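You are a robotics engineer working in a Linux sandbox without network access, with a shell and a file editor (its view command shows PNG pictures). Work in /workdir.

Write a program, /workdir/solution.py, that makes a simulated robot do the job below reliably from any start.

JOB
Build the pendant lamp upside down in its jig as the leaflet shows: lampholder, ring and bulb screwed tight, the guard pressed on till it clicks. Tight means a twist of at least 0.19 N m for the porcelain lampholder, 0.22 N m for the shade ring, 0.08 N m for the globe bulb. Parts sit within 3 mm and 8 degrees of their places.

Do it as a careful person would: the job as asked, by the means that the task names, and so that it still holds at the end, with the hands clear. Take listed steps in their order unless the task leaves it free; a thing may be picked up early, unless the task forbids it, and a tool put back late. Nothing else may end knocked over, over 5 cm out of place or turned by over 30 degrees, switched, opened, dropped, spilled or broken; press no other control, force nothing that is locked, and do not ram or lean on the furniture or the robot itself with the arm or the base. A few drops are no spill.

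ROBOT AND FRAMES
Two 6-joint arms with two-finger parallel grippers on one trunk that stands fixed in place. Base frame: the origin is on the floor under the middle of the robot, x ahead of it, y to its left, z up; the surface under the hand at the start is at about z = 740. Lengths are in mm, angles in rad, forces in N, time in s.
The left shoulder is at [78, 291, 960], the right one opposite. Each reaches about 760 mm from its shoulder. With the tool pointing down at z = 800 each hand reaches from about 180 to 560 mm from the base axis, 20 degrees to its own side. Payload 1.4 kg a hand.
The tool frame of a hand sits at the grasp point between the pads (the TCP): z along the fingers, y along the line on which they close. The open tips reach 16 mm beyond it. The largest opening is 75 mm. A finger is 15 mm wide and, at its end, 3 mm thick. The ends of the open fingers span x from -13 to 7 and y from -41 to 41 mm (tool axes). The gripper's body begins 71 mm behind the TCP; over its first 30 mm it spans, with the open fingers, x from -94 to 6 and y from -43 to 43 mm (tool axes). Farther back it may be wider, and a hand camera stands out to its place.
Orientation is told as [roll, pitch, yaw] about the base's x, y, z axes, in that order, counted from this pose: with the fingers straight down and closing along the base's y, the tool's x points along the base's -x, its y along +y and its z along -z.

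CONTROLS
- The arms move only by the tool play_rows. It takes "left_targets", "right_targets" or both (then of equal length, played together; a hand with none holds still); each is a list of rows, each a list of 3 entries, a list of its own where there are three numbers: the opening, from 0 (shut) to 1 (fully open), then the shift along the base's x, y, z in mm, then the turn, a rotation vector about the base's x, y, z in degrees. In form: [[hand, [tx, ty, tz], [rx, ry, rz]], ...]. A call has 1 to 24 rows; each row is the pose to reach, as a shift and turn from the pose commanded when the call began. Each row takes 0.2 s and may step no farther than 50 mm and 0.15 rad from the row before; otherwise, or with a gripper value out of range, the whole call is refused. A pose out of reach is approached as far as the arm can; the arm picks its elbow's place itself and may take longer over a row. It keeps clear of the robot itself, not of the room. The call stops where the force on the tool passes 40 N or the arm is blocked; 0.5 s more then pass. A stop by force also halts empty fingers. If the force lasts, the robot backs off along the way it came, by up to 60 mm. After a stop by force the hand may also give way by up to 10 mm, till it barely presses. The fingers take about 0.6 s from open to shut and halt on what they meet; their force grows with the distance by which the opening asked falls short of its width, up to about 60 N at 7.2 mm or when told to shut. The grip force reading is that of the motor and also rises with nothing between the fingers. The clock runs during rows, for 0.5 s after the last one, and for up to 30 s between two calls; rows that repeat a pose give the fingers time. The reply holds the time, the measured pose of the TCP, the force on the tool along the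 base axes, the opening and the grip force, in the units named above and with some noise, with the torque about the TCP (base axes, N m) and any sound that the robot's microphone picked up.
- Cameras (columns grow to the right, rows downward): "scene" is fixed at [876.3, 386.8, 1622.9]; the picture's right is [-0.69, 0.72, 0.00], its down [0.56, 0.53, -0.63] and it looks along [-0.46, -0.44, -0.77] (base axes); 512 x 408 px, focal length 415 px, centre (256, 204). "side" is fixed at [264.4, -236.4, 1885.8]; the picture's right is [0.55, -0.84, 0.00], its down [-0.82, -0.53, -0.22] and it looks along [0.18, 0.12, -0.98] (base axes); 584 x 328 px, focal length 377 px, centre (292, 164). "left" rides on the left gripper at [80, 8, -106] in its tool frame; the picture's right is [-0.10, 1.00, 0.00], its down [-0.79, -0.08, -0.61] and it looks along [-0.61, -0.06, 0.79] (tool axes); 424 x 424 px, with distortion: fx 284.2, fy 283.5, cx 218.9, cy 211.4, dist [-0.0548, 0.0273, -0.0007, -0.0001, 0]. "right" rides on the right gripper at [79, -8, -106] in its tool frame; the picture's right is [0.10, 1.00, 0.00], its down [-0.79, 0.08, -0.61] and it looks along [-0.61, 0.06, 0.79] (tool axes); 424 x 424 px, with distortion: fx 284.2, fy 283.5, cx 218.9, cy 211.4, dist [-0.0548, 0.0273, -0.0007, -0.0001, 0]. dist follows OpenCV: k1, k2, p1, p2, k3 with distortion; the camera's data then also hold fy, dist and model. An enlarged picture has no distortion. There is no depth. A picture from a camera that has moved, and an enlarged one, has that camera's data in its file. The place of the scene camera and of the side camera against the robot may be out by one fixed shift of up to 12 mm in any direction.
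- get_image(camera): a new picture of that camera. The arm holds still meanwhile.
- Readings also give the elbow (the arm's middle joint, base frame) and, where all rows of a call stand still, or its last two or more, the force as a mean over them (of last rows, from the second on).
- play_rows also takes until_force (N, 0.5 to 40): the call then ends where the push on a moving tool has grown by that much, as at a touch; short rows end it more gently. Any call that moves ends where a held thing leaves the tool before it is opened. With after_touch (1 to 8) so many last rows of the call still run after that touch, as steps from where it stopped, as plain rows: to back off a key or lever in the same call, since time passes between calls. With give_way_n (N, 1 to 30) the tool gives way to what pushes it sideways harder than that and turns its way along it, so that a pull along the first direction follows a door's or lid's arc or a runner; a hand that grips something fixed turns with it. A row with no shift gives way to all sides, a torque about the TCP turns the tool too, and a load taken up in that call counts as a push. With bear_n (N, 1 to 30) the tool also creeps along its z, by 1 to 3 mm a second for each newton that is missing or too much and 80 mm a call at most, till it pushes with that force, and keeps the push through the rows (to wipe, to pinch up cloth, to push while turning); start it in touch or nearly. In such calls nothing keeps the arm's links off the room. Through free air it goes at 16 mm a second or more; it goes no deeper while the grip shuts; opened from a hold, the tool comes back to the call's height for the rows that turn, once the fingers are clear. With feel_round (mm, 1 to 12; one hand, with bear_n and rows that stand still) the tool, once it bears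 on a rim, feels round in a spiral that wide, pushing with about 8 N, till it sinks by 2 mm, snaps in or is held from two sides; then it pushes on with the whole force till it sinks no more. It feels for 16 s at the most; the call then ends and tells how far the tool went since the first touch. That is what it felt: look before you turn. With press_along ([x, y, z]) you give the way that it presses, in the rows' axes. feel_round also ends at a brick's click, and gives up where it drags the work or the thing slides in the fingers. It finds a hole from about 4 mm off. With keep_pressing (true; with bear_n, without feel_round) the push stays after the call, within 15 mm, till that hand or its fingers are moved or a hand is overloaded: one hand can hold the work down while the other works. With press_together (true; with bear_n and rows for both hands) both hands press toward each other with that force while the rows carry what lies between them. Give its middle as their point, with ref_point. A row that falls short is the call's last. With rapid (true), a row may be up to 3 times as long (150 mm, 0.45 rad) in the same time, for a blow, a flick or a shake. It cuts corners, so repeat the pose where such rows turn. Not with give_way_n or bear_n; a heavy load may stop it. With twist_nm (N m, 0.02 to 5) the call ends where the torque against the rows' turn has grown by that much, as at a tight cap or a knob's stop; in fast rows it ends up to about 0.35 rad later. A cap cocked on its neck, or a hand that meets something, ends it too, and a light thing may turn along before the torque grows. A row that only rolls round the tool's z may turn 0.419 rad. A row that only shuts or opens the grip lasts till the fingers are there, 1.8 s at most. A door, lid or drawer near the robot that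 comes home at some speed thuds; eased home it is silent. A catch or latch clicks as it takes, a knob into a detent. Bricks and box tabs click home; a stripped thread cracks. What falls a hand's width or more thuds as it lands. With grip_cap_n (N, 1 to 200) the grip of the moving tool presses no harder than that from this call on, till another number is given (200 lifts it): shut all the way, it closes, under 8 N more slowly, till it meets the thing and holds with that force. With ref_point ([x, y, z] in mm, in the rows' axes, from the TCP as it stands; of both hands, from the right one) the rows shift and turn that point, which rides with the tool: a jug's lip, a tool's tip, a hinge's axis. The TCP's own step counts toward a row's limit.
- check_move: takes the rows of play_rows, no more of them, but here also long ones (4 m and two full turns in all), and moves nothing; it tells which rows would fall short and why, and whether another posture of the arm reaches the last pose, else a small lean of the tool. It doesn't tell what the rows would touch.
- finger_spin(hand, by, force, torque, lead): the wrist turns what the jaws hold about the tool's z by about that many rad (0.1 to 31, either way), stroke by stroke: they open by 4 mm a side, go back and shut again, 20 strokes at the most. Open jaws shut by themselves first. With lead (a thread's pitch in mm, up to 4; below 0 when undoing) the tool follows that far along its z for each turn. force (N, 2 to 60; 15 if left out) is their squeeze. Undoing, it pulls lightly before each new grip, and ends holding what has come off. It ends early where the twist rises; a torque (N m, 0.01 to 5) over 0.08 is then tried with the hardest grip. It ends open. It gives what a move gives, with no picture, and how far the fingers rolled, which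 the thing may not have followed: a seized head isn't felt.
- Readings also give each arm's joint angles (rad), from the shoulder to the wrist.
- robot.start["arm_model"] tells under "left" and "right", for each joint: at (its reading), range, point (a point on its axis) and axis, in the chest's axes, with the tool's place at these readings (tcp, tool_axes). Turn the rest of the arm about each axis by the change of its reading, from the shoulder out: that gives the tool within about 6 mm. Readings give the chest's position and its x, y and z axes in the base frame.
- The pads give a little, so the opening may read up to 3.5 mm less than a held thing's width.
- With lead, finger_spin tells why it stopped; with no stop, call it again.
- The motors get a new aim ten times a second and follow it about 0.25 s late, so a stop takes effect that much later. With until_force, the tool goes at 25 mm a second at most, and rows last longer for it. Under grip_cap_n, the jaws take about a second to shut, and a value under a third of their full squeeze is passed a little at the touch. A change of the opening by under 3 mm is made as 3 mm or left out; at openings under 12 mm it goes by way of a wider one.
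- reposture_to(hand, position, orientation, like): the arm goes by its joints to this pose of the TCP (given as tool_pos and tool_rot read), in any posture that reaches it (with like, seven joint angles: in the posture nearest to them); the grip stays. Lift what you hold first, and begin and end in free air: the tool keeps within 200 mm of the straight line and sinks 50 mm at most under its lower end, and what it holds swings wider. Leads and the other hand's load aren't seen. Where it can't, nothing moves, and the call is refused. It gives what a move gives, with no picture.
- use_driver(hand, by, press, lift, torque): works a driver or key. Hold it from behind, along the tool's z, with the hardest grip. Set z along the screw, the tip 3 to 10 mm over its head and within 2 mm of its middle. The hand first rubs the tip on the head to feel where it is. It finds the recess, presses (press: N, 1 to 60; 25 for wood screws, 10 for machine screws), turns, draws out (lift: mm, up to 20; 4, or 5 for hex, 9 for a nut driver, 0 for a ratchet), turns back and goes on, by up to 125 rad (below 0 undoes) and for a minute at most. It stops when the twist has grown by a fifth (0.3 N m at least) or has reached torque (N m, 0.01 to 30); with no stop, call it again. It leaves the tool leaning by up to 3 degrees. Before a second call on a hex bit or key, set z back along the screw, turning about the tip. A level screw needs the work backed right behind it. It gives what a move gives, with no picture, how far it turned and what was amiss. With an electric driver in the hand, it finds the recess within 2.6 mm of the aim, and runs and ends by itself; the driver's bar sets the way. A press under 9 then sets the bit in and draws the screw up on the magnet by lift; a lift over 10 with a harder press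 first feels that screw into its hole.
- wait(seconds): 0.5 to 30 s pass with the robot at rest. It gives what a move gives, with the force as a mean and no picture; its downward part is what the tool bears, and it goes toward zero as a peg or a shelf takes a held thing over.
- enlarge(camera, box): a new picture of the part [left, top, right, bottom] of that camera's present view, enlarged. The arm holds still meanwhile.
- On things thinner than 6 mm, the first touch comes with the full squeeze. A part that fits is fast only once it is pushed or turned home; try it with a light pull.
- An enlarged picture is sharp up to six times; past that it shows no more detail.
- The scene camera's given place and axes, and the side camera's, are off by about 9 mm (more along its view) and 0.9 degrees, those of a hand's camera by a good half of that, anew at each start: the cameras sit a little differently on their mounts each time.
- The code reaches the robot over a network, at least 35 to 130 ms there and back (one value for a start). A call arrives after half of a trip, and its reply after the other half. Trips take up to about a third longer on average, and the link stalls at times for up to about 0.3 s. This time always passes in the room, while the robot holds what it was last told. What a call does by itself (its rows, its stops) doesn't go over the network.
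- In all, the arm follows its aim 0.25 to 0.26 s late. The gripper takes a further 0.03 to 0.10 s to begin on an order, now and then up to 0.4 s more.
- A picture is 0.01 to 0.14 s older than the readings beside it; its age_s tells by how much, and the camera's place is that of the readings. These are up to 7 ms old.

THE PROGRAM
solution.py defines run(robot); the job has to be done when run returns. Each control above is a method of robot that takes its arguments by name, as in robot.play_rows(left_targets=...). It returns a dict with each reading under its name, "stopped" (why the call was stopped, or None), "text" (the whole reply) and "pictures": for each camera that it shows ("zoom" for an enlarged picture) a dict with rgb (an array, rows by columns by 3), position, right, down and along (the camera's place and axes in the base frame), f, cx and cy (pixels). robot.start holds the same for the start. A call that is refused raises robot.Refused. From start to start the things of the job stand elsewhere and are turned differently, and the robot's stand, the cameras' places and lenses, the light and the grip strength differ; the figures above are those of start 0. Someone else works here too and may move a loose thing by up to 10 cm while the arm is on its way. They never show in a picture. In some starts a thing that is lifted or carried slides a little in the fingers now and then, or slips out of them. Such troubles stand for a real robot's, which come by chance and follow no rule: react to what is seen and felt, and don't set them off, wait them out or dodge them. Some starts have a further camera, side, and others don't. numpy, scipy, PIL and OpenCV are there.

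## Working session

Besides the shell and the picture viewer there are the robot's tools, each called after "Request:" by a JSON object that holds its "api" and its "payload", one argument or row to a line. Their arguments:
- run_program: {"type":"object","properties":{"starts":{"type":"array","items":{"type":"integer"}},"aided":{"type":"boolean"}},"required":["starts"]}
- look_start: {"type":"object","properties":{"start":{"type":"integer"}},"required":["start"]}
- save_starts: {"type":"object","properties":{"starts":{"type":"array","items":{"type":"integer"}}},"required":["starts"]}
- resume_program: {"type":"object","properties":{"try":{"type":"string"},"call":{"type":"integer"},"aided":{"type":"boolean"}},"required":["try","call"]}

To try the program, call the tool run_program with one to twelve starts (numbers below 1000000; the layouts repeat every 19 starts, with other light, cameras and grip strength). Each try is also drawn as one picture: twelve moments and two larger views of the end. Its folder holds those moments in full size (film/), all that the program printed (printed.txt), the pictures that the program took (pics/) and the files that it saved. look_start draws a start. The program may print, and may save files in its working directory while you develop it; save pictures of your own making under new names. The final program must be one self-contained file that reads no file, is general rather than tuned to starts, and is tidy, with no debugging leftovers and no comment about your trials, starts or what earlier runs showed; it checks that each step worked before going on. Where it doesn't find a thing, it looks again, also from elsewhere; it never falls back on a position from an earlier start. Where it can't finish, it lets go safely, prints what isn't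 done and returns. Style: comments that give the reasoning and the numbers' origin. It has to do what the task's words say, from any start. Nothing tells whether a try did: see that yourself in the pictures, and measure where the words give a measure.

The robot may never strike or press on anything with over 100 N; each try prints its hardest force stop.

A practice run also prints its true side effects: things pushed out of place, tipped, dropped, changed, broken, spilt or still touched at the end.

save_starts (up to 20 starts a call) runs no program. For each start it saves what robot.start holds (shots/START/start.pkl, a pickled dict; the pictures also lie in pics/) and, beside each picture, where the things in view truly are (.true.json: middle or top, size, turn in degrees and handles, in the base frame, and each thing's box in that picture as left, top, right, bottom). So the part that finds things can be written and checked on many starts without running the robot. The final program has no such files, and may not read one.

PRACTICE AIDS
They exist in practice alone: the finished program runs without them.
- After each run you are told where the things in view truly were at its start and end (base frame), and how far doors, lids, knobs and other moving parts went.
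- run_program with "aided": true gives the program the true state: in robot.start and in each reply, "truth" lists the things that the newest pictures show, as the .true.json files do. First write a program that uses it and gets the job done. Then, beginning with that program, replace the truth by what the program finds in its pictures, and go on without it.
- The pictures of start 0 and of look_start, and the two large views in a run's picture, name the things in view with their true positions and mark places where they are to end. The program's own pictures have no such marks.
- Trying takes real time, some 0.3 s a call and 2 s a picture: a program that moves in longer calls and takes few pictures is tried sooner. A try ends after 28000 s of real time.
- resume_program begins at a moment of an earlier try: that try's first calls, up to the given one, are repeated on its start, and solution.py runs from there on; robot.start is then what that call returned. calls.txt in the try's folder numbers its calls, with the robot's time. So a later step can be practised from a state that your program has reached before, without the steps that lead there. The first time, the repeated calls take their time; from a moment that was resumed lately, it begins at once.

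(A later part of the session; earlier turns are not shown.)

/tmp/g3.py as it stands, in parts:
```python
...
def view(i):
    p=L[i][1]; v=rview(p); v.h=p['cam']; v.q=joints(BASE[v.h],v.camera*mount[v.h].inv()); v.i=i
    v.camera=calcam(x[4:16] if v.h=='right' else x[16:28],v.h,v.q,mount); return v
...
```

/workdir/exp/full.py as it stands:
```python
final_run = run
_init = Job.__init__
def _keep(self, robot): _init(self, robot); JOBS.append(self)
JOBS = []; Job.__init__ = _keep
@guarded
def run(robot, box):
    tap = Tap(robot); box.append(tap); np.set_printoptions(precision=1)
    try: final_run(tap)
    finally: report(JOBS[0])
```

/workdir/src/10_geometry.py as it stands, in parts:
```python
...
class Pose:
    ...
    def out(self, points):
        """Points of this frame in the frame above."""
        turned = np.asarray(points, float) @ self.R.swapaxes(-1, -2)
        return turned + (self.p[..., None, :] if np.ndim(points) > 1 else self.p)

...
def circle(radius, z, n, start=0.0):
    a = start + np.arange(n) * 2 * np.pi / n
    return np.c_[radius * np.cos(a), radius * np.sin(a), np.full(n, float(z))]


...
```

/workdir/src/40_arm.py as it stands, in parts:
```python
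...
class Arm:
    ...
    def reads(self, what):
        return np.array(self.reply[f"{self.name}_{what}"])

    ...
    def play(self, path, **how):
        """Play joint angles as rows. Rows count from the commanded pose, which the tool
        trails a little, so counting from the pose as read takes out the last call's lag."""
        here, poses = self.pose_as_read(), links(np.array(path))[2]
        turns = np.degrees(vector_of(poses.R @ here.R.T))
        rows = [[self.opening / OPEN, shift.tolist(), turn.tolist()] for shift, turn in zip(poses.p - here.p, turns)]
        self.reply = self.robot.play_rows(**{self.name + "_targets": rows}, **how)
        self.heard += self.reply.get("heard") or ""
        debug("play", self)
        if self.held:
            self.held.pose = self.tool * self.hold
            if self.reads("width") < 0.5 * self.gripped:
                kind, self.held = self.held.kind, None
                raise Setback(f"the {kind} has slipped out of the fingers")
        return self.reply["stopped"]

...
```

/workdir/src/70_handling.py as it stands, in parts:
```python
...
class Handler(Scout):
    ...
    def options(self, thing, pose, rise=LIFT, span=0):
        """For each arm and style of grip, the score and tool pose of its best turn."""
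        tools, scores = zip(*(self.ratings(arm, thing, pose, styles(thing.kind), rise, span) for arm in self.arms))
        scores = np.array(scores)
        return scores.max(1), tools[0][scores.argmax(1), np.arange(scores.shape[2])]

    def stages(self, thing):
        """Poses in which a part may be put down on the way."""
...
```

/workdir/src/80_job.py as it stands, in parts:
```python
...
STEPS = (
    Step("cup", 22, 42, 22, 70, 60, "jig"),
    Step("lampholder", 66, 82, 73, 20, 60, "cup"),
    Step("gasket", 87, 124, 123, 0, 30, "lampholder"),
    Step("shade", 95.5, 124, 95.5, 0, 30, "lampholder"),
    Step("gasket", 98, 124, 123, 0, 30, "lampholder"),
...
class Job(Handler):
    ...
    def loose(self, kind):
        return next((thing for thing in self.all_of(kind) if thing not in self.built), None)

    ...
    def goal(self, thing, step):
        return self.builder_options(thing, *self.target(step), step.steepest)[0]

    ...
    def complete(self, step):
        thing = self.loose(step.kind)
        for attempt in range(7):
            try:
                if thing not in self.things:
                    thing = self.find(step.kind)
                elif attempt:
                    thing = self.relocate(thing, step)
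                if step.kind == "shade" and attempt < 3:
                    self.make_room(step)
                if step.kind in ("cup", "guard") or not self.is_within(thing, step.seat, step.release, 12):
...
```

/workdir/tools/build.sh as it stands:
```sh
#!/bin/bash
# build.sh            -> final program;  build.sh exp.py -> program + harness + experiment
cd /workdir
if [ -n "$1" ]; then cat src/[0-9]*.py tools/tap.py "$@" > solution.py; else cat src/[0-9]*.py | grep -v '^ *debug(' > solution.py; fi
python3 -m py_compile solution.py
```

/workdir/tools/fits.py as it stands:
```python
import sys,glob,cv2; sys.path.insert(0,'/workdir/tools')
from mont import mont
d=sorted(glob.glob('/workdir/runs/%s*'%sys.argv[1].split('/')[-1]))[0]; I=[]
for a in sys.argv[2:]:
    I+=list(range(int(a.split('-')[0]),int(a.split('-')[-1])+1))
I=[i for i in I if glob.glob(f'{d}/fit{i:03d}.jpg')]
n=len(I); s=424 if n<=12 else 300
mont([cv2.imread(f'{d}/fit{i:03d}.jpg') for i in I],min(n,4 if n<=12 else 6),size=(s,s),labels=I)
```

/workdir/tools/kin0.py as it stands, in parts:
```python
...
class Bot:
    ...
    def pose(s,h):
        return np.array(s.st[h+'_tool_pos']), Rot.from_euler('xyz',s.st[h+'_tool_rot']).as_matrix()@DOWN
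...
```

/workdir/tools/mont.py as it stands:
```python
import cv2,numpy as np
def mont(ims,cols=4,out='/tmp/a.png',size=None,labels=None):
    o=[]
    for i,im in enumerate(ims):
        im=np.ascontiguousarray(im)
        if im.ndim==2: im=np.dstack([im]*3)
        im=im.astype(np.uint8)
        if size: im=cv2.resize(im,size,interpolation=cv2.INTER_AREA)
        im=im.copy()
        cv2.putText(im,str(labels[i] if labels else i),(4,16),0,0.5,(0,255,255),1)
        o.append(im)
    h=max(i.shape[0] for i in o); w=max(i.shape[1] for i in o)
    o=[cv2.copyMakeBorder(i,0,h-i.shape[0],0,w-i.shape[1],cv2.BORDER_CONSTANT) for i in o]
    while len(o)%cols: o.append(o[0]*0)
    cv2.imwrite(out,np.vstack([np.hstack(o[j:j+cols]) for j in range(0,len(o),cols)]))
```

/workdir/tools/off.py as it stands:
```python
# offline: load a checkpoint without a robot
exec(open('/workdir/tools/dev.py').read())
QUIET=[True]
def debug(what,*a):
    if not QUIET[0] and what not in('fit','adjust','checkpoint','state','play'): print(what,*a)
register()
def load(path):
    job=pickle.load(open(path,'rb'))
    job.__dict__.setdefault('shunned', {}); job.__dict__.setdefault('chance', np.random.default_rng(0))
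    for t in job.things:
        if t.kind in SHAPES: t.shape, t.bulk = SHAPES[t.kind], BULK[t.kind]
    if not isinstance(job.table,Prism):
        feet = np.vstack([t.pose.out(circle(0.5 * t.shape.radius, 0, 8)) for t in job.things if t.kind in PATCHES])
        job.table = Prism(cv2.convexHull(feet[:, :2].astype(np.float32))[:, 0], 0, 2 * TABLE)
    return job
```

```bash
cd /workdir && python3 -c "
import pickle,numpy as np
L=pickle.load(open('tools/layouts.pkl','rb'))
print(type(L)); 
k=list(L.keys())[0] if isinstance(L,dict) else 0
print(L[k])
" | cut -c1-1500; cat tools/dev.py; cat tools/plan_test.py | head -50
```

```text
<class 'dict'>
[{'name': 'socket cup', 'centre': [639.0, -94.0, 770.0], 'size': [54.0, 54.0, 60.0], 'yaw': 78.0, 'tilt': 0, 'foot_top_z': [740.0, 800.0]}, {'name': 'shade gasket', 'centre': [409.0, -232.0, 744.0], 'size': [56.0, 56.0, 8.0], 'yaw': 119.0, 'tilt': 0, 'foot_top_z': [740.0, 748.0], 'box': [-1, 169, 11, 196]}, {'name': 'dome shade', 'centre': [618.0, 181.0, 777.0], 'size': [200.0, 200.0, 75.0], 'yaw': 174.0, 'tilt': 0, 'foot_top_z': [740.0, 815.0], 'box': [201, 222, 308, 310]}, {'name': 'shade gasket', 'centre': [363.0, -524.0, 744.0], 'size': [56.0, 56.0, 8.0], 'yaw': -69.0, 'tilt': 0, 'foot_top_z': [740.0, 748.0]}, {'name': 'porcelain lampholder', 'centre': [445.0, 287.0, 769.0], 'size': [54.0, 54.0, 58.0], 'yaw': 33.0, 'tilt': 0, 'foot_top_z': [740.0, 798.0], 'box': [302, 150, 343, 192]}, {'name': 'shade ring', 'centre': [354.0, -641.0, 747.0], 'size': [56.0, 56.0, 15.0], 'yaw': -98.0, 'tilt': 0, 'foot_top_z': [740.0, 755.0]}, {'name': 'globe bulb', 'centre': [464.0, -32.0, 759.0], 'size': [47.0, 47.0, 86.0], 'yaw': 37.0, 'tilt': 80, 'foot_top_z': [724.0, 794.0], 'box': [90, 188, 147, 216]}, {'name': 'wire guard', 'centre': [533.0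, -555.0, 771.0], 'size': [211.0, 211.0, 63.0], 'yaw': -175.0, 'tilt': 0, 'foot_top_z': [740.0, 803.0]}, {'name': 'parts block', 'centre': [355.0, 30.0, 755.0], 'size': [190.0, 72.0, 30.0], 'yaw': -90.0, 'tilt': 0, 'foot_top_z': [740.0, 770.0], 'box': [54, 91, 209, 166]}]
import sys,pickle,time,glob
sys.path.insert(0,'/workdir/tools')
from mont import mont
for _f in sorted(glob.glob('/workdir/src/[0-8]*.py')): exec(compile(open(_f).read(),_f,'exec'))
exec(open('/workdir/tools/tap.py').read())
np.set_printoptions(precision=2,suppress=True,linewidth=200)
def draw(view,solid,pose,others=(),im=None,col=(0,255,0),z=1):
    if im is None:
        im=np.clip(view.rgb[...,::-1]*1.25,0,255).astype(np.uint8).copy()
        im[view.free==0]=im[view.free==0]*0.7+np.array([60,0,0])
        im=cv2.resize(im,None,fx=z,fy=z,interpolation=cv2.INTER_CUBIC)
    if solid is None: return im
    P,N=outline(view,solid,pose,others)
    for u in (view.project(P)+0.5)*z-0.5:
        x,y=int(round(u[0])),int(round(u[1]))
        if 0<=x<im.shape[1] and 0<=y<im.shape[0]: im[y:y+2-(z==1),x:x+2-(z==1)]=col
    return im
class Replay:
    """serves recorded pictures to Arm.look"""
    def __init__(s,path): s.log=pickle.load(open(path,'rb')); s.start=s.log[0][2]
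    def enlarge(s,**kw): return s.cur
def logged_views(path,errors=None):
    r=Replay(path); arms={n:Arm(r,n) for n in('left','right')}; V=[]
    for n in arms:
        if errors: arms[n].errors=errors[n]
    for name,kw,rep in r.log[1:]:
        if name=='enlarge' and kw['camera'] in arms: r.cur=rep; V.append(arms[kw['camera']].look())
        else:
            for a in arms.values():
                if a.name+'_tool_pos' in rep: a.reply=rep
    return arms,V

class Rerun:
    """plays a Tap log back in order"""
    Refused=RuntimeError
    def __init__(s,path): s.log=pickle.load(open(path,'rb')); s.start=s.log[0][2]; s.i=0
    def __getattr__(s,name):
        if name.startswith('_'): raise AttributeError(name)
        def call(**kw):
            s.i+=1
            if s.i>=len(s.log): raise StopIteration
            n,k,r=s.log[s.i]; assert n==name,(s.i,n,name); return r
        return call
exec(open('/workdir/tools/dev.py').read())
L=pickle.load(open('/workdir/tools/layouts.pkl','rb'))
print([t['name'] for t in L[0]], L[0][-1], L[1][0], L[16][6])
```

```bash
cd /workdir && ls shots/5/pics shots/6/pics; cat tools/mont.py; python3 - <<'E'
import cv2,numpy as np,glob
ims=[cv2.imread(glob.glob(f'shots/{k}/pics/*scene.png')[0]) for k in (2,5,6,7,13,17)]
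im=np.vstack([np.hstack(ims[:3]),np.hstack(ims[3:])]); cv2.imwrite('/tmp/a.png',im)
E
```

```text
shots/5/pics:
000_left.json
000_left.png
000_left.true.json
000_right.json
000_right.png
000_right.true.json
000_scene.json
000_scene.png
000_scene.true.json
000_side.json
000_side.png
000_side.true.json

shots/6/pics:
000_left.json
000_left.png
000_left.true.json
000_right.json
000_right.png
000_right.true.json
000_scene.json
000_scene.png
000_scene.true.json
000_side.json
000_side.png
000_side.true.json
import cv2,numpy as np
def mont(ims,cols=4,out='/tmp/a.png',size=None,labels=None):
    o=[]
    for i,im in enumerate(ims):
        im=np.ascontiguousarray(im)
        if im.ndim==2: im=np.dstack([im]*3)
        im=im.astype(np.uint8)
        if size: im=cv2.resize(im,size,interpolation=cv2.INTER_AREA)
        im=im.copy()
        cv2.putText(im,str(labels[i] if labels else i),(4,16),0,0.5,(0,255,255),1)
        o.append(im)
    h=max(i.shape[0] for i in o); w=max(i.shape[1] for i in o)
    o=[cv2.copyMakeBorder(i,0,h-i.shape[0],0,w-i.shape[1],cv2.BORDER_CONSTANT) for i in o]
    while len(o)%cols: o.append(o[0]*0)
    cv2.imwrite(out,np.vstack([np.hstack(o[j:j+cols]) for j in range(0,len(o),cols)]))
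```

View /tmp/a.png

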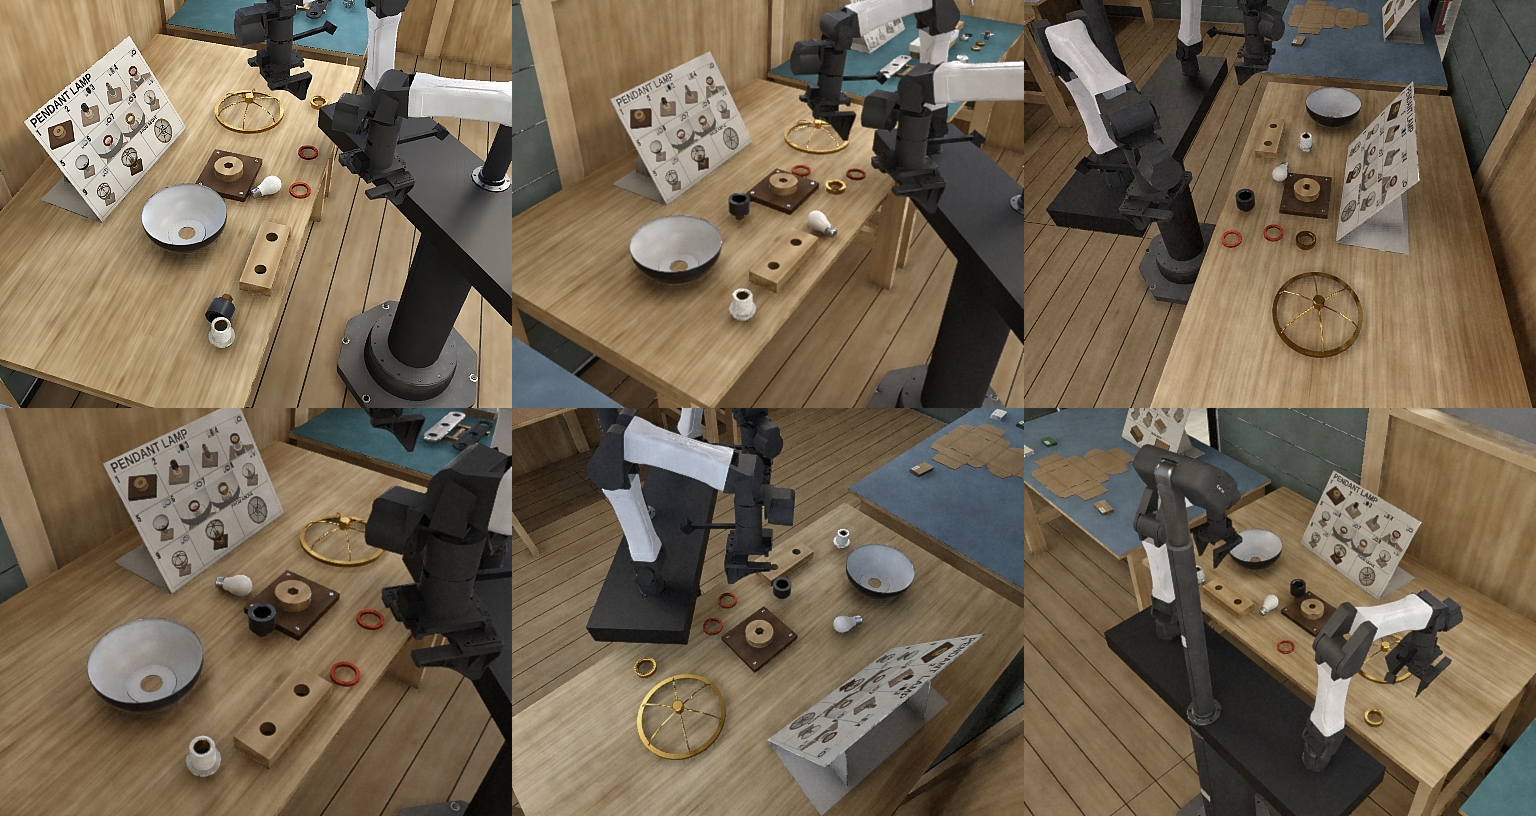

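```bash
cd /workdir && cat > tools/top.py <<'E'
# top view of a job
def top(job, extra=(), title=''):
    S=0.5; im=np.full((int(1000*S),int(1700*S),3),255,np.uint8)
    def P(p): return (int((850-p[1])*S), int((900-p[0])*S))
    if job.table is not None and hasattr(job.table,'corners'): cv2.polylines(im,[np.array([P(c) for c in job.table.corners])],True,(0,200,0))
    for t in job.things:
        s=t.shape
        if isinstance(s,Group): s=s.solids[0]
        pts=t.pose.out(s.corners if isinstance(s,Prism) else s.skin)
        cv2.polylines(im,[cv2.convexHull(np.array([P(p) for p in pts]))],True,(0,0,0))
        cv2.putText(im,t.kind[:5],P(t.middle),0,0.35,(200,0,0))
    for a in job.arms:
        for r in (500,600,700): cv2.circle(im,P(a.base),int(r*S),(200,200,255))
    for p in extra: cv2.circle(im,P(p),2,(0,0,255),-1)
    cv2.putText(im,title,(5,15),0,0.5,(0,0,255))
    return im
E
cat > /tmp/t1.py <<'E'
exec(open('/workdir/tools/off.py').read()); exec(open('/workdir/tools/top.py').read())
ims=[]
for n,k,si in ((2,0,0),(5,3,3),(6,3,3),(7,6,6)):
    job=load(f'/workdir/runs/032_start{n}/state_{k}_built.pkl'); step=STEPS[si]; th=job.loose(step.kind)
    picks=job.options(th,th.pose); goal=job.goal(th,step); st=job.stages(th)
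    print(n,step.kind,th.middle,'picks',picks[0].max(1),'goal',goal.max(1),'stages',len(st))
    print('  ',np.round(picks[0].clip(0),1).tolist()); print('  ',np.round(goal.clip(0),1).tolist())
    ims.append(top(job,[s.p for s in st],str(n)))
mont(ims,2)
E
python3 /tmp/t1.py
```

```text
2 cup [650.57 -22.73 767.  ] picks [-0.62 -0.6 ] goal [0. 1.] stages 68
   [[0.0, 0.0, 0.0, 0.0, 0.0, 0.0, 0.0, 0.0, 0.0, 0.0, 0.0, 0.0, 0.0, 0.0, 0.0, 0.0, 0.0, 0.0, 0.0, 0.0, 0.0, 0.0, 0.0, 0.0, 0.0, 0.0, 0.0, 0.0], [0.0, 0.0, 0.0, 0.0, 0.0, 0.0, 0.0, 0.0, 0.0, 0.0, 0.0, 0.0, 0.0, 0.0, 0.0, 0.0, 0.0, 0.0, 0.0, 0.0, 0.0, 0.0, 0.0, 0.0, 0.0, 0.0, 0.0, 0.0]]
   [[0.0, 0.0, 0.0, 0.0, 0.0, 0.0, 0.0, 0.0, 0.0, 0.0, 0.0, 0.0, 0.0, 0.0, 0.0, 0.0, 0.0, 0.0, 0.0, 0.0, 0.0, 0.0, 0.0, 0.0, 0.0, 0.0, 0.0, 0.0], [1.0, 1.0, 1.0, 1.0, 1.0, 0.7, 0.0, 0.0, 0.0, 0.0, 0.0, 0.0, 0.0, 0.0, 1.0, 1.0, 1.0, 1.0, 1.0, 0.6, 0.0, 0.0, 0.0, 0.0, 0.0, 0.0, 0.0, 0.0]]
5 shade [766.42 -79.65 777.5 ] picks [-0.6  -0.62] goal [0. 1.] stages 37
   [[0.0, 0.0, 0.0, 0.0, 0.0, 0.0, 0.0, 0.0, 0.0, 0.0, 0.0, 0.0, 0.0, 0.0], [0.0, 0.0, 0.0, 0.0, 0.0, 0.0, 0.0, 0.0, 0.0, 0.0, 0.0, 0.0, 0.0, 0.0]]
   [[0.0, 0.0, 0.0, 0.0, 0.0, 0.0, 0.0, 0.0, 0.0, 0.0, 0.0, 0.0, 0.0, 0.0], [1.0, 1.0, 0.5, 0.5, 1.0, 1.0, 0.3, 0.3, 0.0, 0.0, 0.0, 0.0, 0.0, 0.0]]
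6 shade [606.79 252.19 777.5 ] picks [ 1.   -0.63] goal [0. 1.] stages 22
   [[1.0, 1.0, 0.9, 0.9, 1.0, 1.0, 0.8, 0.8, 1.0, 1.0, 1.0, 1.0, 1.0, 1.0], [0.0, 0.0, 0.0, 0.0, 0.0, 0.0, 0.0, 0.0, 0.0, 0.0, 0.0, 0.0, 0.0, 0.0]]
   [[0.0, 0.0, 0.0, 0.0, 0.0, 0.0, 0.0, 0.0, 0.0, 0.0, 0.0, 0.0, 0.0, 0.0], [0.7, 0.7, 0.0, 0.0, 1.0, 1.0, 0.0, 0.0, 0.0, 0.0, 0.0, 0.0, 0.0, 0.0]]
7 bulb [ 528.74 -446.34  760.49] picks [-0.61 -0.33] goal [0. 1.] stages 180
   [[0.0, 0.0, 0.0, 0.0, 0.0, 0.0, 0.0, 0.0, 0.0, 0.0, 0.0, 0.0, 0.0, 0.0, 0.0, 0.0, 0.0, 0.0, 0.0, 0.0, 0.0, 0.0, 0.0, 0.0, 0.0, 0.0, 0.0, 0.0, 0.0, 0.0], [0.0, 0.0, 0.0, 0.0, 0.0, 0.0, 0.0, 0.0, 0.0, 0.0, 0.0, 0.0, 0.0, 0.0, 0.0, 0.0, 0.0, 0.0, 0.0, 0.0, 0.0, 0.0, 0.0, 0.0, 0.0, 0.0, 0.0, 0.0, 0.0, 0.0]]
   [[0.0, 0.0, 0.0, 0.0, 0.0, 0.0, 0.0, 0.0, 0.0, 0.0, 0.0, 0.0, 0.0, 0.0, 0.0, 0.0, 0.0, 0.0, 0.0, 0.0, 0.0, 0.0, 0.0, 0.0, 0.0, 0.0, 0.0, 0.0, 0.0, 0.0], [1.0, 1.0, 0.9, 1.0, 1.0, 0.0, 0.0, 0.0, 0.0, 0.0, 0.0, 0.0, 0.0, 0.0, 0.0, 1.0, 1.0, 0.8, 1.0, 1.0, 0.0, 0.0, 0.0, 0.0, 0.0, 0.0, 0.0, 0.0, 0.0, 0.0]]
```

View /tmp/a.png

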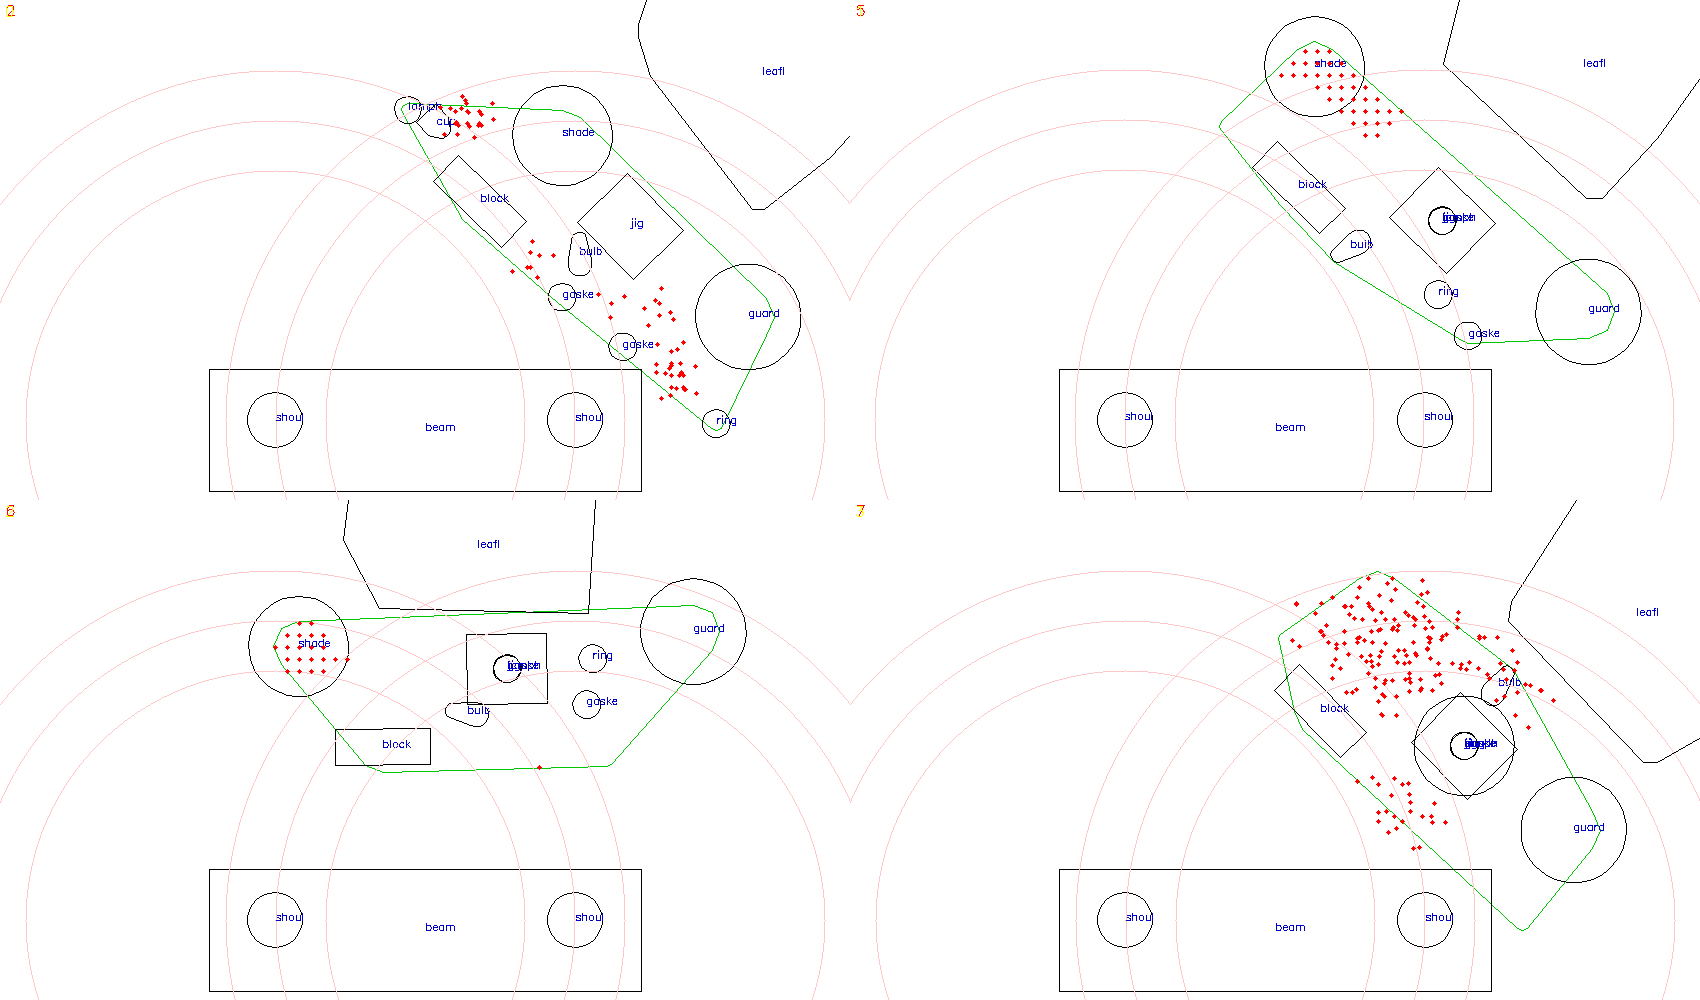

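```bash
cd /workdir && awk '/CHECKPOINT 4_built/{f=1} f' runs/032_start1/dbg.txt | head -42 | cut -c1-210; echo; grep -n "SETBACK\|CHECKPOINT\|SEATED" runs/032_start4/dbg.txt | cut -c1-120
```

```text
CHECKPOINT 4_built after call 315
hop gasket right 0 18 1.46 None
fit#68 right gasket 1.0 480 [ 505.6 -406.8  740.5] [-0.2  0.1 57.3]
fit#69 right gasket 1.0 455 [ 505.2 -407.7  740.8] [-0.2  0.1 57.3]
grip gasket 5.7 10.8
fit#70 right gasket 0.99 377 [ 505.6 -407.7  774.7] [ 0.1 -0.  57.3]
hold gasket [ 4.9 24.2 13.6] [ 4.8 24.6 13.3] [ 0.2 -0.2 57.3]
bring 0.851729935581671 35
fit#71 right gasket 0.99 375 [ 553.6 -269.1  899.8] [ 0.3  0.3 57.3]
hold gasket [ 5.7 23.5 14.2] [ 4.9 24.2 13.6] [ 0.1  0.3 57.3]
fit#72 right lampholder 0.9 111 [ 555.  -270.8  807.2] [-0.4  0.3 57.3]
sight lampholder [0.5 0.  1.2]
fit#73 right gasket 1.0 377 [ 555.9 -270.1  882.3] [-0.1 -0.1 57.3]
hold gasket [ 4.8 24.3 13.3] [ 5.7 23.5 14.2] [ 0.  -0.1 57.3]
h8 [ 0.3 -0.1  7. ] t 729.1 tool [ 550.9 -294.6  890.1] part [ 554.9 -270.6  871.1] F [3.4 0.3 0.2] Fm [4.  0.1 0.9] M [-0.  0. -0.] w 5.7 10.8 stop None 
h0 [0.2 0.4 1.7] t 730.4 tool [ 550.9 -294.   885. ] part [ 554.9 -270.   865.8] F [-3.8 -0.5  0.4] Fm [-4.5 -0.3  0.3] M [ 0. -0.  0.] w 5.7 11.0 stop None 
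fit#74 right gasket 1.0 379 [ 555.  -269.9  865.4] [ 0.1  0.4 57.3]
hold gasket [ 4.8 24.5 13.7] [ 4.8 24.3 13.3] [ 0.1  0.  57.3]
lowered [0.3 0.6 1.3] [ 0.1  0.4 57.3]
CHECKPOINT 4_0_on after call 336
fit#75 right lampholder 0.84 138 [ 554.6 -268.4  806.7] [-0.2  0.3 57.3]
sight lampholder [0.2 2.4 0.7]
push42 [-0.  -0.6 41.6] t 738.5 tool [ 555.1 -268.7  904.4] part  F [-5.9 -1.  -1.1] Fm [-7.3 -0.8 -1.8] M [0. 0. 0.] w 45.6 0.2 stop None 
push35 [-0.3 -0.2 33.5] t 739.6 tool [ 554.8 -268.3  896.3] part  F [ 6.7 -0.6  0.7] Fm [6.5 0.2 1.1] M [-0.  0.  0.] w 45.6 0.0 stop None 
push27 [ 0.6  0.2 28.3] t 740.8 tool [ 555.7 -267.9  891.1] part  F [2.8 0.5 0.6] Fm [ 3.5 -0.2  1.1] M [0. 0. 0.] w 45.6 0.1 stop None 
push20 [ 0.9 -0.2 22.2] t 742.0 tool [ 556.  -268.2  885. ] part  F [4.5 0.  4.7] Fm [ 5.9 -0.2  5.6] M [0.1 0.1 0. ] w 45.6 0.1 stop None 
push13 [ 0.9  1.4 15.8] t 743.2 tool [ 556.  -266.7  878.6] part  F [-3.  -0.6  8. ] Fm [ 1.2 -0.8 11.8] M [0.1 0.1 0. ] w 45.6 0.2 stop None 
push5 [ 1.3  1.4 12.5] t 744.4 tool [ 556.4 -266.6  875.3] part  F [-0.6  0.1 17.9] Fm [ 0.6 -0.2 18.2] M [0.1 0.3 0.1] w 45.6 0.2 stop None 
push-2 [-1.4  0.4  4.8] t 745.8 tool [ 553.7 -267.7  867.6] part  F [-4.8 -0.8 27.6] Fm [-5.  -0.7 28.2] M [0.2 0.3 0.1] w 45.6 0.3 stop None 
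fit#76 right gasket 0.27 166 [ 561.7 -266.6  838.1] [ 2.2 -0.1 57.3]
fit#77 right gasket 0.49 196 [ 561.9 -268.5  841.5] [ 3.6  2.3 57.1]
fit#78 right gasket 0.49 219 [ 560.3 -275.5  841.1] [ 3.8 -2.6 57.1]
fit#79 right gasket 0.36 209 [ 559.1 -268.7  848.7] [ 6.6 -1.2 56.9]
SETBACK the gasket isn't on its seat
fit#80 right gasket 0.27 325 [ 554.4 -268.1  856.3] [ 0.1  2.3 57.3]
fit#81 right gasket 0.47 365 [ 555.9 -271.2  856.9] [-1.9 -1.7 57.2]
fit#82 right gasket 0.59 228 [ 559.7 -274.6  842.4] [ 8.3 -6.4 56.3]
fit#83 right gasket 0.38 210 [ 559.6 -268.9  847.9] [ 6.4 -1.1 56.9]
SETBACK the gasket isn't to be seen
SETBACK the gasket isn't to be seen
SETBACK the gasket isn't to be seen
SETBACK the gasket isn't to be seen

30:CHECKPOINT 0_built after call 119
51:CHECKPOINT 0_0_on after call 145
53:SEATED cup [0.2 2.1 0.4] [-0.   0.1 57.3]
54:CHECKPOINT 1_built after call 146
60:SETBACK the lampholder can't be lifted
81:CHECKPOINT 1_1_on after call 189
118:SEATED lampholder [ 0.4 -1.2  1.2] [-0.4 -0.6 57.3]
119:CHECKPOINT 2_built after call 260
138:CHECKPOINT 2_0_on after call 281
151:SEATED gasket [-0.2 -0.2  1. ] [-0.5  0.1 57.3]
152:CHECKPOINT 3_built after call 294
175:CHECKPOINT 3_0_on after call 319
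177:SEATED shade [ 1.9 -0.7  0.7] [ 0.3 -0.3 57.3]
178:CHECKPOINT 4_built after call 320
207:CHECKPOINT 4_0_on after call 357
219:SETBACK the gasket isn't on its seat
232:SETBACK the gasket isn't on its seat
245:SEATED gasket [0.4 0.9 0.5] [-0.3  0.1 57.3]
246:CHECKPOINT 5_built after call 398
267:CHECKPOINT 5_0_on after call 421
304:SEATED ring [ 1.6  0.6 -1.2] [ 0.1  0.3 57.3]
305:CHECKPOINT 6_built after call 491
314:SETBACK the right arm was held up on its way
328:SETBACK no hand can take the bulb where it has to go
330:SETBACK no hand can take the bulb where it has to go
332:SETBACK no hand can take the bulb where it has to go
334:SETBACK no hand can take the bulb where it has to go
336:SETBACK no hand can take the bulb where it has to go
338:SETBACK no hand can take the bulb where it has to go
```

```bash
cd /workdir && sed -n 207,245p runs/032_start4/dbg.txt | grep -v "^push[2-4]" | cut -c1-150; python3 tools/fits.py 032_start1 74-83
```

```text
CHECKPOINT 4_0_on after call 357
fit#78 right lampholder 0.88 142 [ 557.3 -263.   806.6] [-0.4  0.1 57.3]
sight lampholder [1.  1.2 0.6]
push13 [ 0.8  1.1 14.5] t 808.6 tool [ 558.5 -261.7  877.1] part  F [-0.4 -0.5  1.8] Fm [-1.8 -0.3  1.4] M [-0.   0.1  0. ] w 45.8 0.1 stop None 
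push5 [ 0.4  1.2 12. ] t 809.8 tool [ 558.1 -261.7  874.6] part  F [ 4.   0.2 11.4] Fm [ 4.6  0.6 11.4] M [ 0.   0.1 -0. ] w 45.8 0.1 stop None 
push-2 [0.2 0.3 8.6] t 811.2 tool [ 557.9 -262.6  871.2] part  F [-6.8  0.  22.7] Fm [-5.6 -0.2 24. ] M [-0.  0.  0.] w 45.8 0.1 stop None 
fit#79 right gasket 0.56 212 [ 564.7 -266.5  840.1] [-1.7  2.8 57.2]
fit#80 right gasket 0.99 325 [ 556.  -262.8  853.9] [10.1 -0.2 56.4]
SETBACK the gasket isn't on its seat
fit#81 right gasket 0.73 250 [ 558.7 -262.7  849.6] [ 8.2  0.3 56.7]
fit#82 right lampholder 0.93 137 [ 557.6 -264.2  806.9] [-0.4  0.1 57.3]
sight lampholder [1.2 0.  0.9]
push13 [-0.9  0.5 13. ] t 827.8 tool [ 557.  -263.6  876. ] part  F [8.2 0.2 4. ] Fm [8.3 0.6 4. ] M [0.  0.1 0. ] w 45.8 0.1 stop None 
push5 [-1.   0.1 11.2] t 829.0 tool [ 556.9 -264.   874.1] part  F [ 0.1 -0.3  8.7] Fm [-1.1 -0.1  9.3] M [0. 0. 0.] w 45.8 0.0 stop None 
push-2 [-1.5 -0.   7.8] t 830.4 tool [ 556.4 -264.1  870.8] part  F [-5.1 -0.3 23.2] Fm [-4.3 -0.1 23.6] M [0.  0.2 0. ] w 45.8 0.1 stop None 
fit#83 right gasket 0.61 183 [ 566.  -266.5  838.4] [-3.6  1.2 57.2]
fit#84 right gasket 1.0 321 [ 556.1 -263.4  853.4] [ 9.1 -0.1 56.6]
SETBACK the gasket isn't on its seat
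fit#85 right gasket 0.67 242 [ 559.8 -263.3  847.5] [ 6.5 -0.1 56.9]
fit#86 right gasket 0.99 322 [ 556.4 -264.7  853.5] [ 9.1 -0.1 56.6]
fit#87 right lampholder 0.93 133 [ 557.4 -264.7  806.6] [-0.2  0.3 57.3]
sight lampholder [ 1.3 -0.3  0.6]
push13 [-1.   0.4 12.9] t 849.6 tool [ 557.  -264.   875.6] part  F [7.2 0.1 2. ] Fm [8.2 0.3 1.4] M [0. 0. 0.] w 45.8 0.1 stop None 
push5 [-1.2 -0.2  9.8] t 850.8 tool [ 556.8 -264.6  872.5] part  F [ 0.7 -0.3  2. ] Fm [5.  0.4 8.8] M [0.  0.1 0. ] w 45.8 0.0 stop None 
push-2 [ 0.8 -0.2 -3. ] t 852.0 tool [ 558.8 -264.6  859.7] part  F [0.6 0.2 5.5] Fm [0.1 0.1 5.5] M [-0.  0.  0.] w 45.8 0.1 stop None 
fit#88 right gasket 0.95 252 [ 556.3 -263.2  838.5] [-0.3  0.1 57.3]
SEATED gasket [0.4 0.9 0.5] [-0.3  0.1 57.3]
```

View /tmp/a.png

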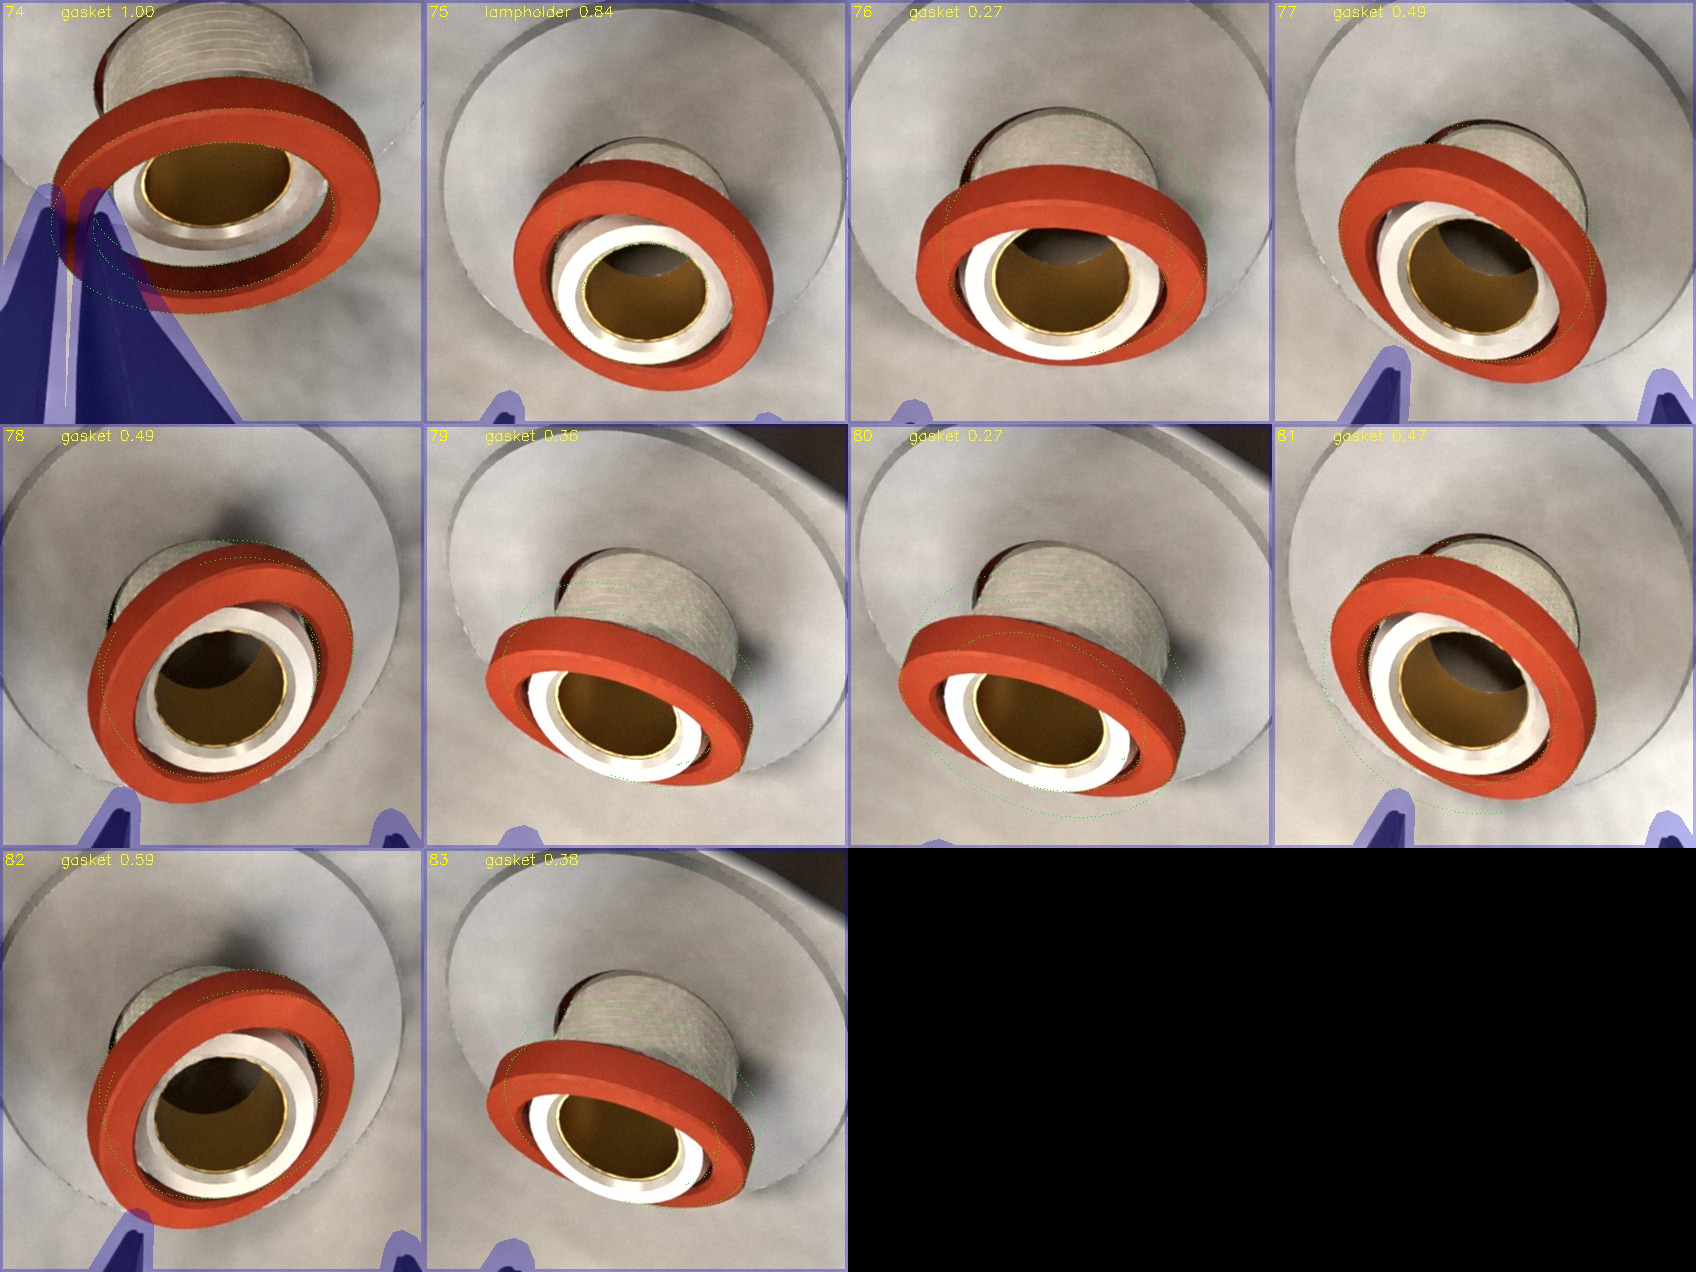

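```bash
cd /workdir && for r in runs/031_start[01] runs/032_start[013-7]; do echo $r; grep "^push\|SEATED gasket\|isn't on its" $r/dbg.txt | python3 -c "
import sys,re
o=[]
for l in sys.stdin:
    if l.startswith('push'):
        v=re.findall(r'\[([^\]]*)\]',l); d=[float(x) for x in v[0].split()]; F=[float(x) for x in v[3].split()]
        o.append(f'{l.split()[0][4:]}:{d[0]:+.0f},{d[2]:.0f},{F[2]:.0f}N')
    else: print('  ',' '.join(o[2:]),l[:9]); o=[]
"; done
```

```text
runs/031_start0
   39:+0,38,1N 32:-1,34,0N 26:-0,25,1N 19:+0,18,0N 12:+1,13,1N 5:+0,6,2N -2:-0,-3,1N SEATED ga
   27:-1,26,1N 20:+0,22,1N 13:+0,12,2N 5:-0,4,0N -2:-0,-0,2N SEATED ga
runs/031_start1
   39:-0,38,0N 32:+0,31,1N 26:-0,27,1N 19:+1,20,2N 12:+2,10,-1N 5:+0,6,0N -2:-1,-4,1N 53:+2,55,-2N 46:-2,44,1N 39:+1,40,1N 32:-0,32,1N 26:+1,26,1N 19:-0,18,0N 12:+1,14,2N 5:-2,2,-0N -2:+1,1,-1N SEATED ga
   27:-0,26,-1N 20:-1,19,0N 13:+1,15,2N 5:+0,6,1N -2:-1,-2,3N SEATED ga
runs/032_start0
runs/032_start1
   39:-0,38,0N 32:+1,34,2N 26:+0,25,2N 19:-0,18,1N 12:+0,12,2N 5:-0,4,1N -2:+1,-1,1N SEATED ga
   27:+1,28,1N 20:+1,22,6N 13:+1,16,12N 5:+1,12,18N -2:-1,5,28N SETBACK t
runs/032_start3
   39:-0,39,2N 32:-0,31,-0N 26:+0,28,-1N 19:+1,18,-1N 12:-1,11,2N 5:+0,5,1N -2:+1,-1,1N SEATED ga
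   27:-0,27,1N 20:-0,18,1N 13:+0,14,1N 5:+0,5,-0N -2:+0,-1,2N SEATED ga
runs/032_start4
   39:-1,38,1N 32:+1,34,2N 26:+0,25,1N 19:+0,19,2N 12:-1,11,0N 5:+1,6,-0N -2:-1,-2,3N SEATED ga
   27:-0,27,1N 20:-0,20,1N 13:+1,14,1N 5:+0,12,11N -2:+0,9,24N SETBACK t
   27:+0,29,-1N 20:+1,20,1N 13:-1,13,4N 5:-1,11,9N -2:-2,8,24N SETBACK t
   27:+1,26,2N 20:-0,19,1N 13:-1,13,1N 5:-1,10,9N -2:+1,-3,6N SEATED ga
runs/032_start5
   39:+0,39,1N 32:+0,33,1N 26:-0,25,1N 19:-0,18,1N 12:+0,13,1N 5:-0,4,1N -2:-0,-2,2N SEATED ga
runs/032_start6
   39:+0,41,2N 32:-0,32,2N 26:-0,26,-0N 19:+0,19,2N 12:-0,12,1N 5:-0,4,2N -2:+0,-1,1N SEATED ga
runs/032_start7
   39:+0,38,1N 32:+1,32,1N 26:-0,26,2N 19:-1,19,2N 12:+1,11,2N 5:-0,5,2N -2:-1,-2,0N SEATED ga
   27:-0,28,2N 20:+1,19,2N 13:-0,13,2N 5:+1,5,2N -2:+0,-2,1N SEATED ga
```

```bash
cd /workdir && python3 - <<'E'
p='src/40_arm.py'; s=open(p).read()
s=s.replace('''            if self.reads("width") < 0.5 * self.gripped:
''','''            if "left the tool" in (self.reply["stopped"] or "") or self.reads("width") < 0.5 * self.gripped:
                debug("DROP", self.held.kind, self.held.middle)
''')
open(p,'w').write(s)
p='src/80_job.py'; s=open(p).read()
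s=s.replace("for attempt in range(7):","for attempt in range(4):")
open(p,'w').write(s)
E
tools/build.sh exp/full.py
```

```text
(no output)
```

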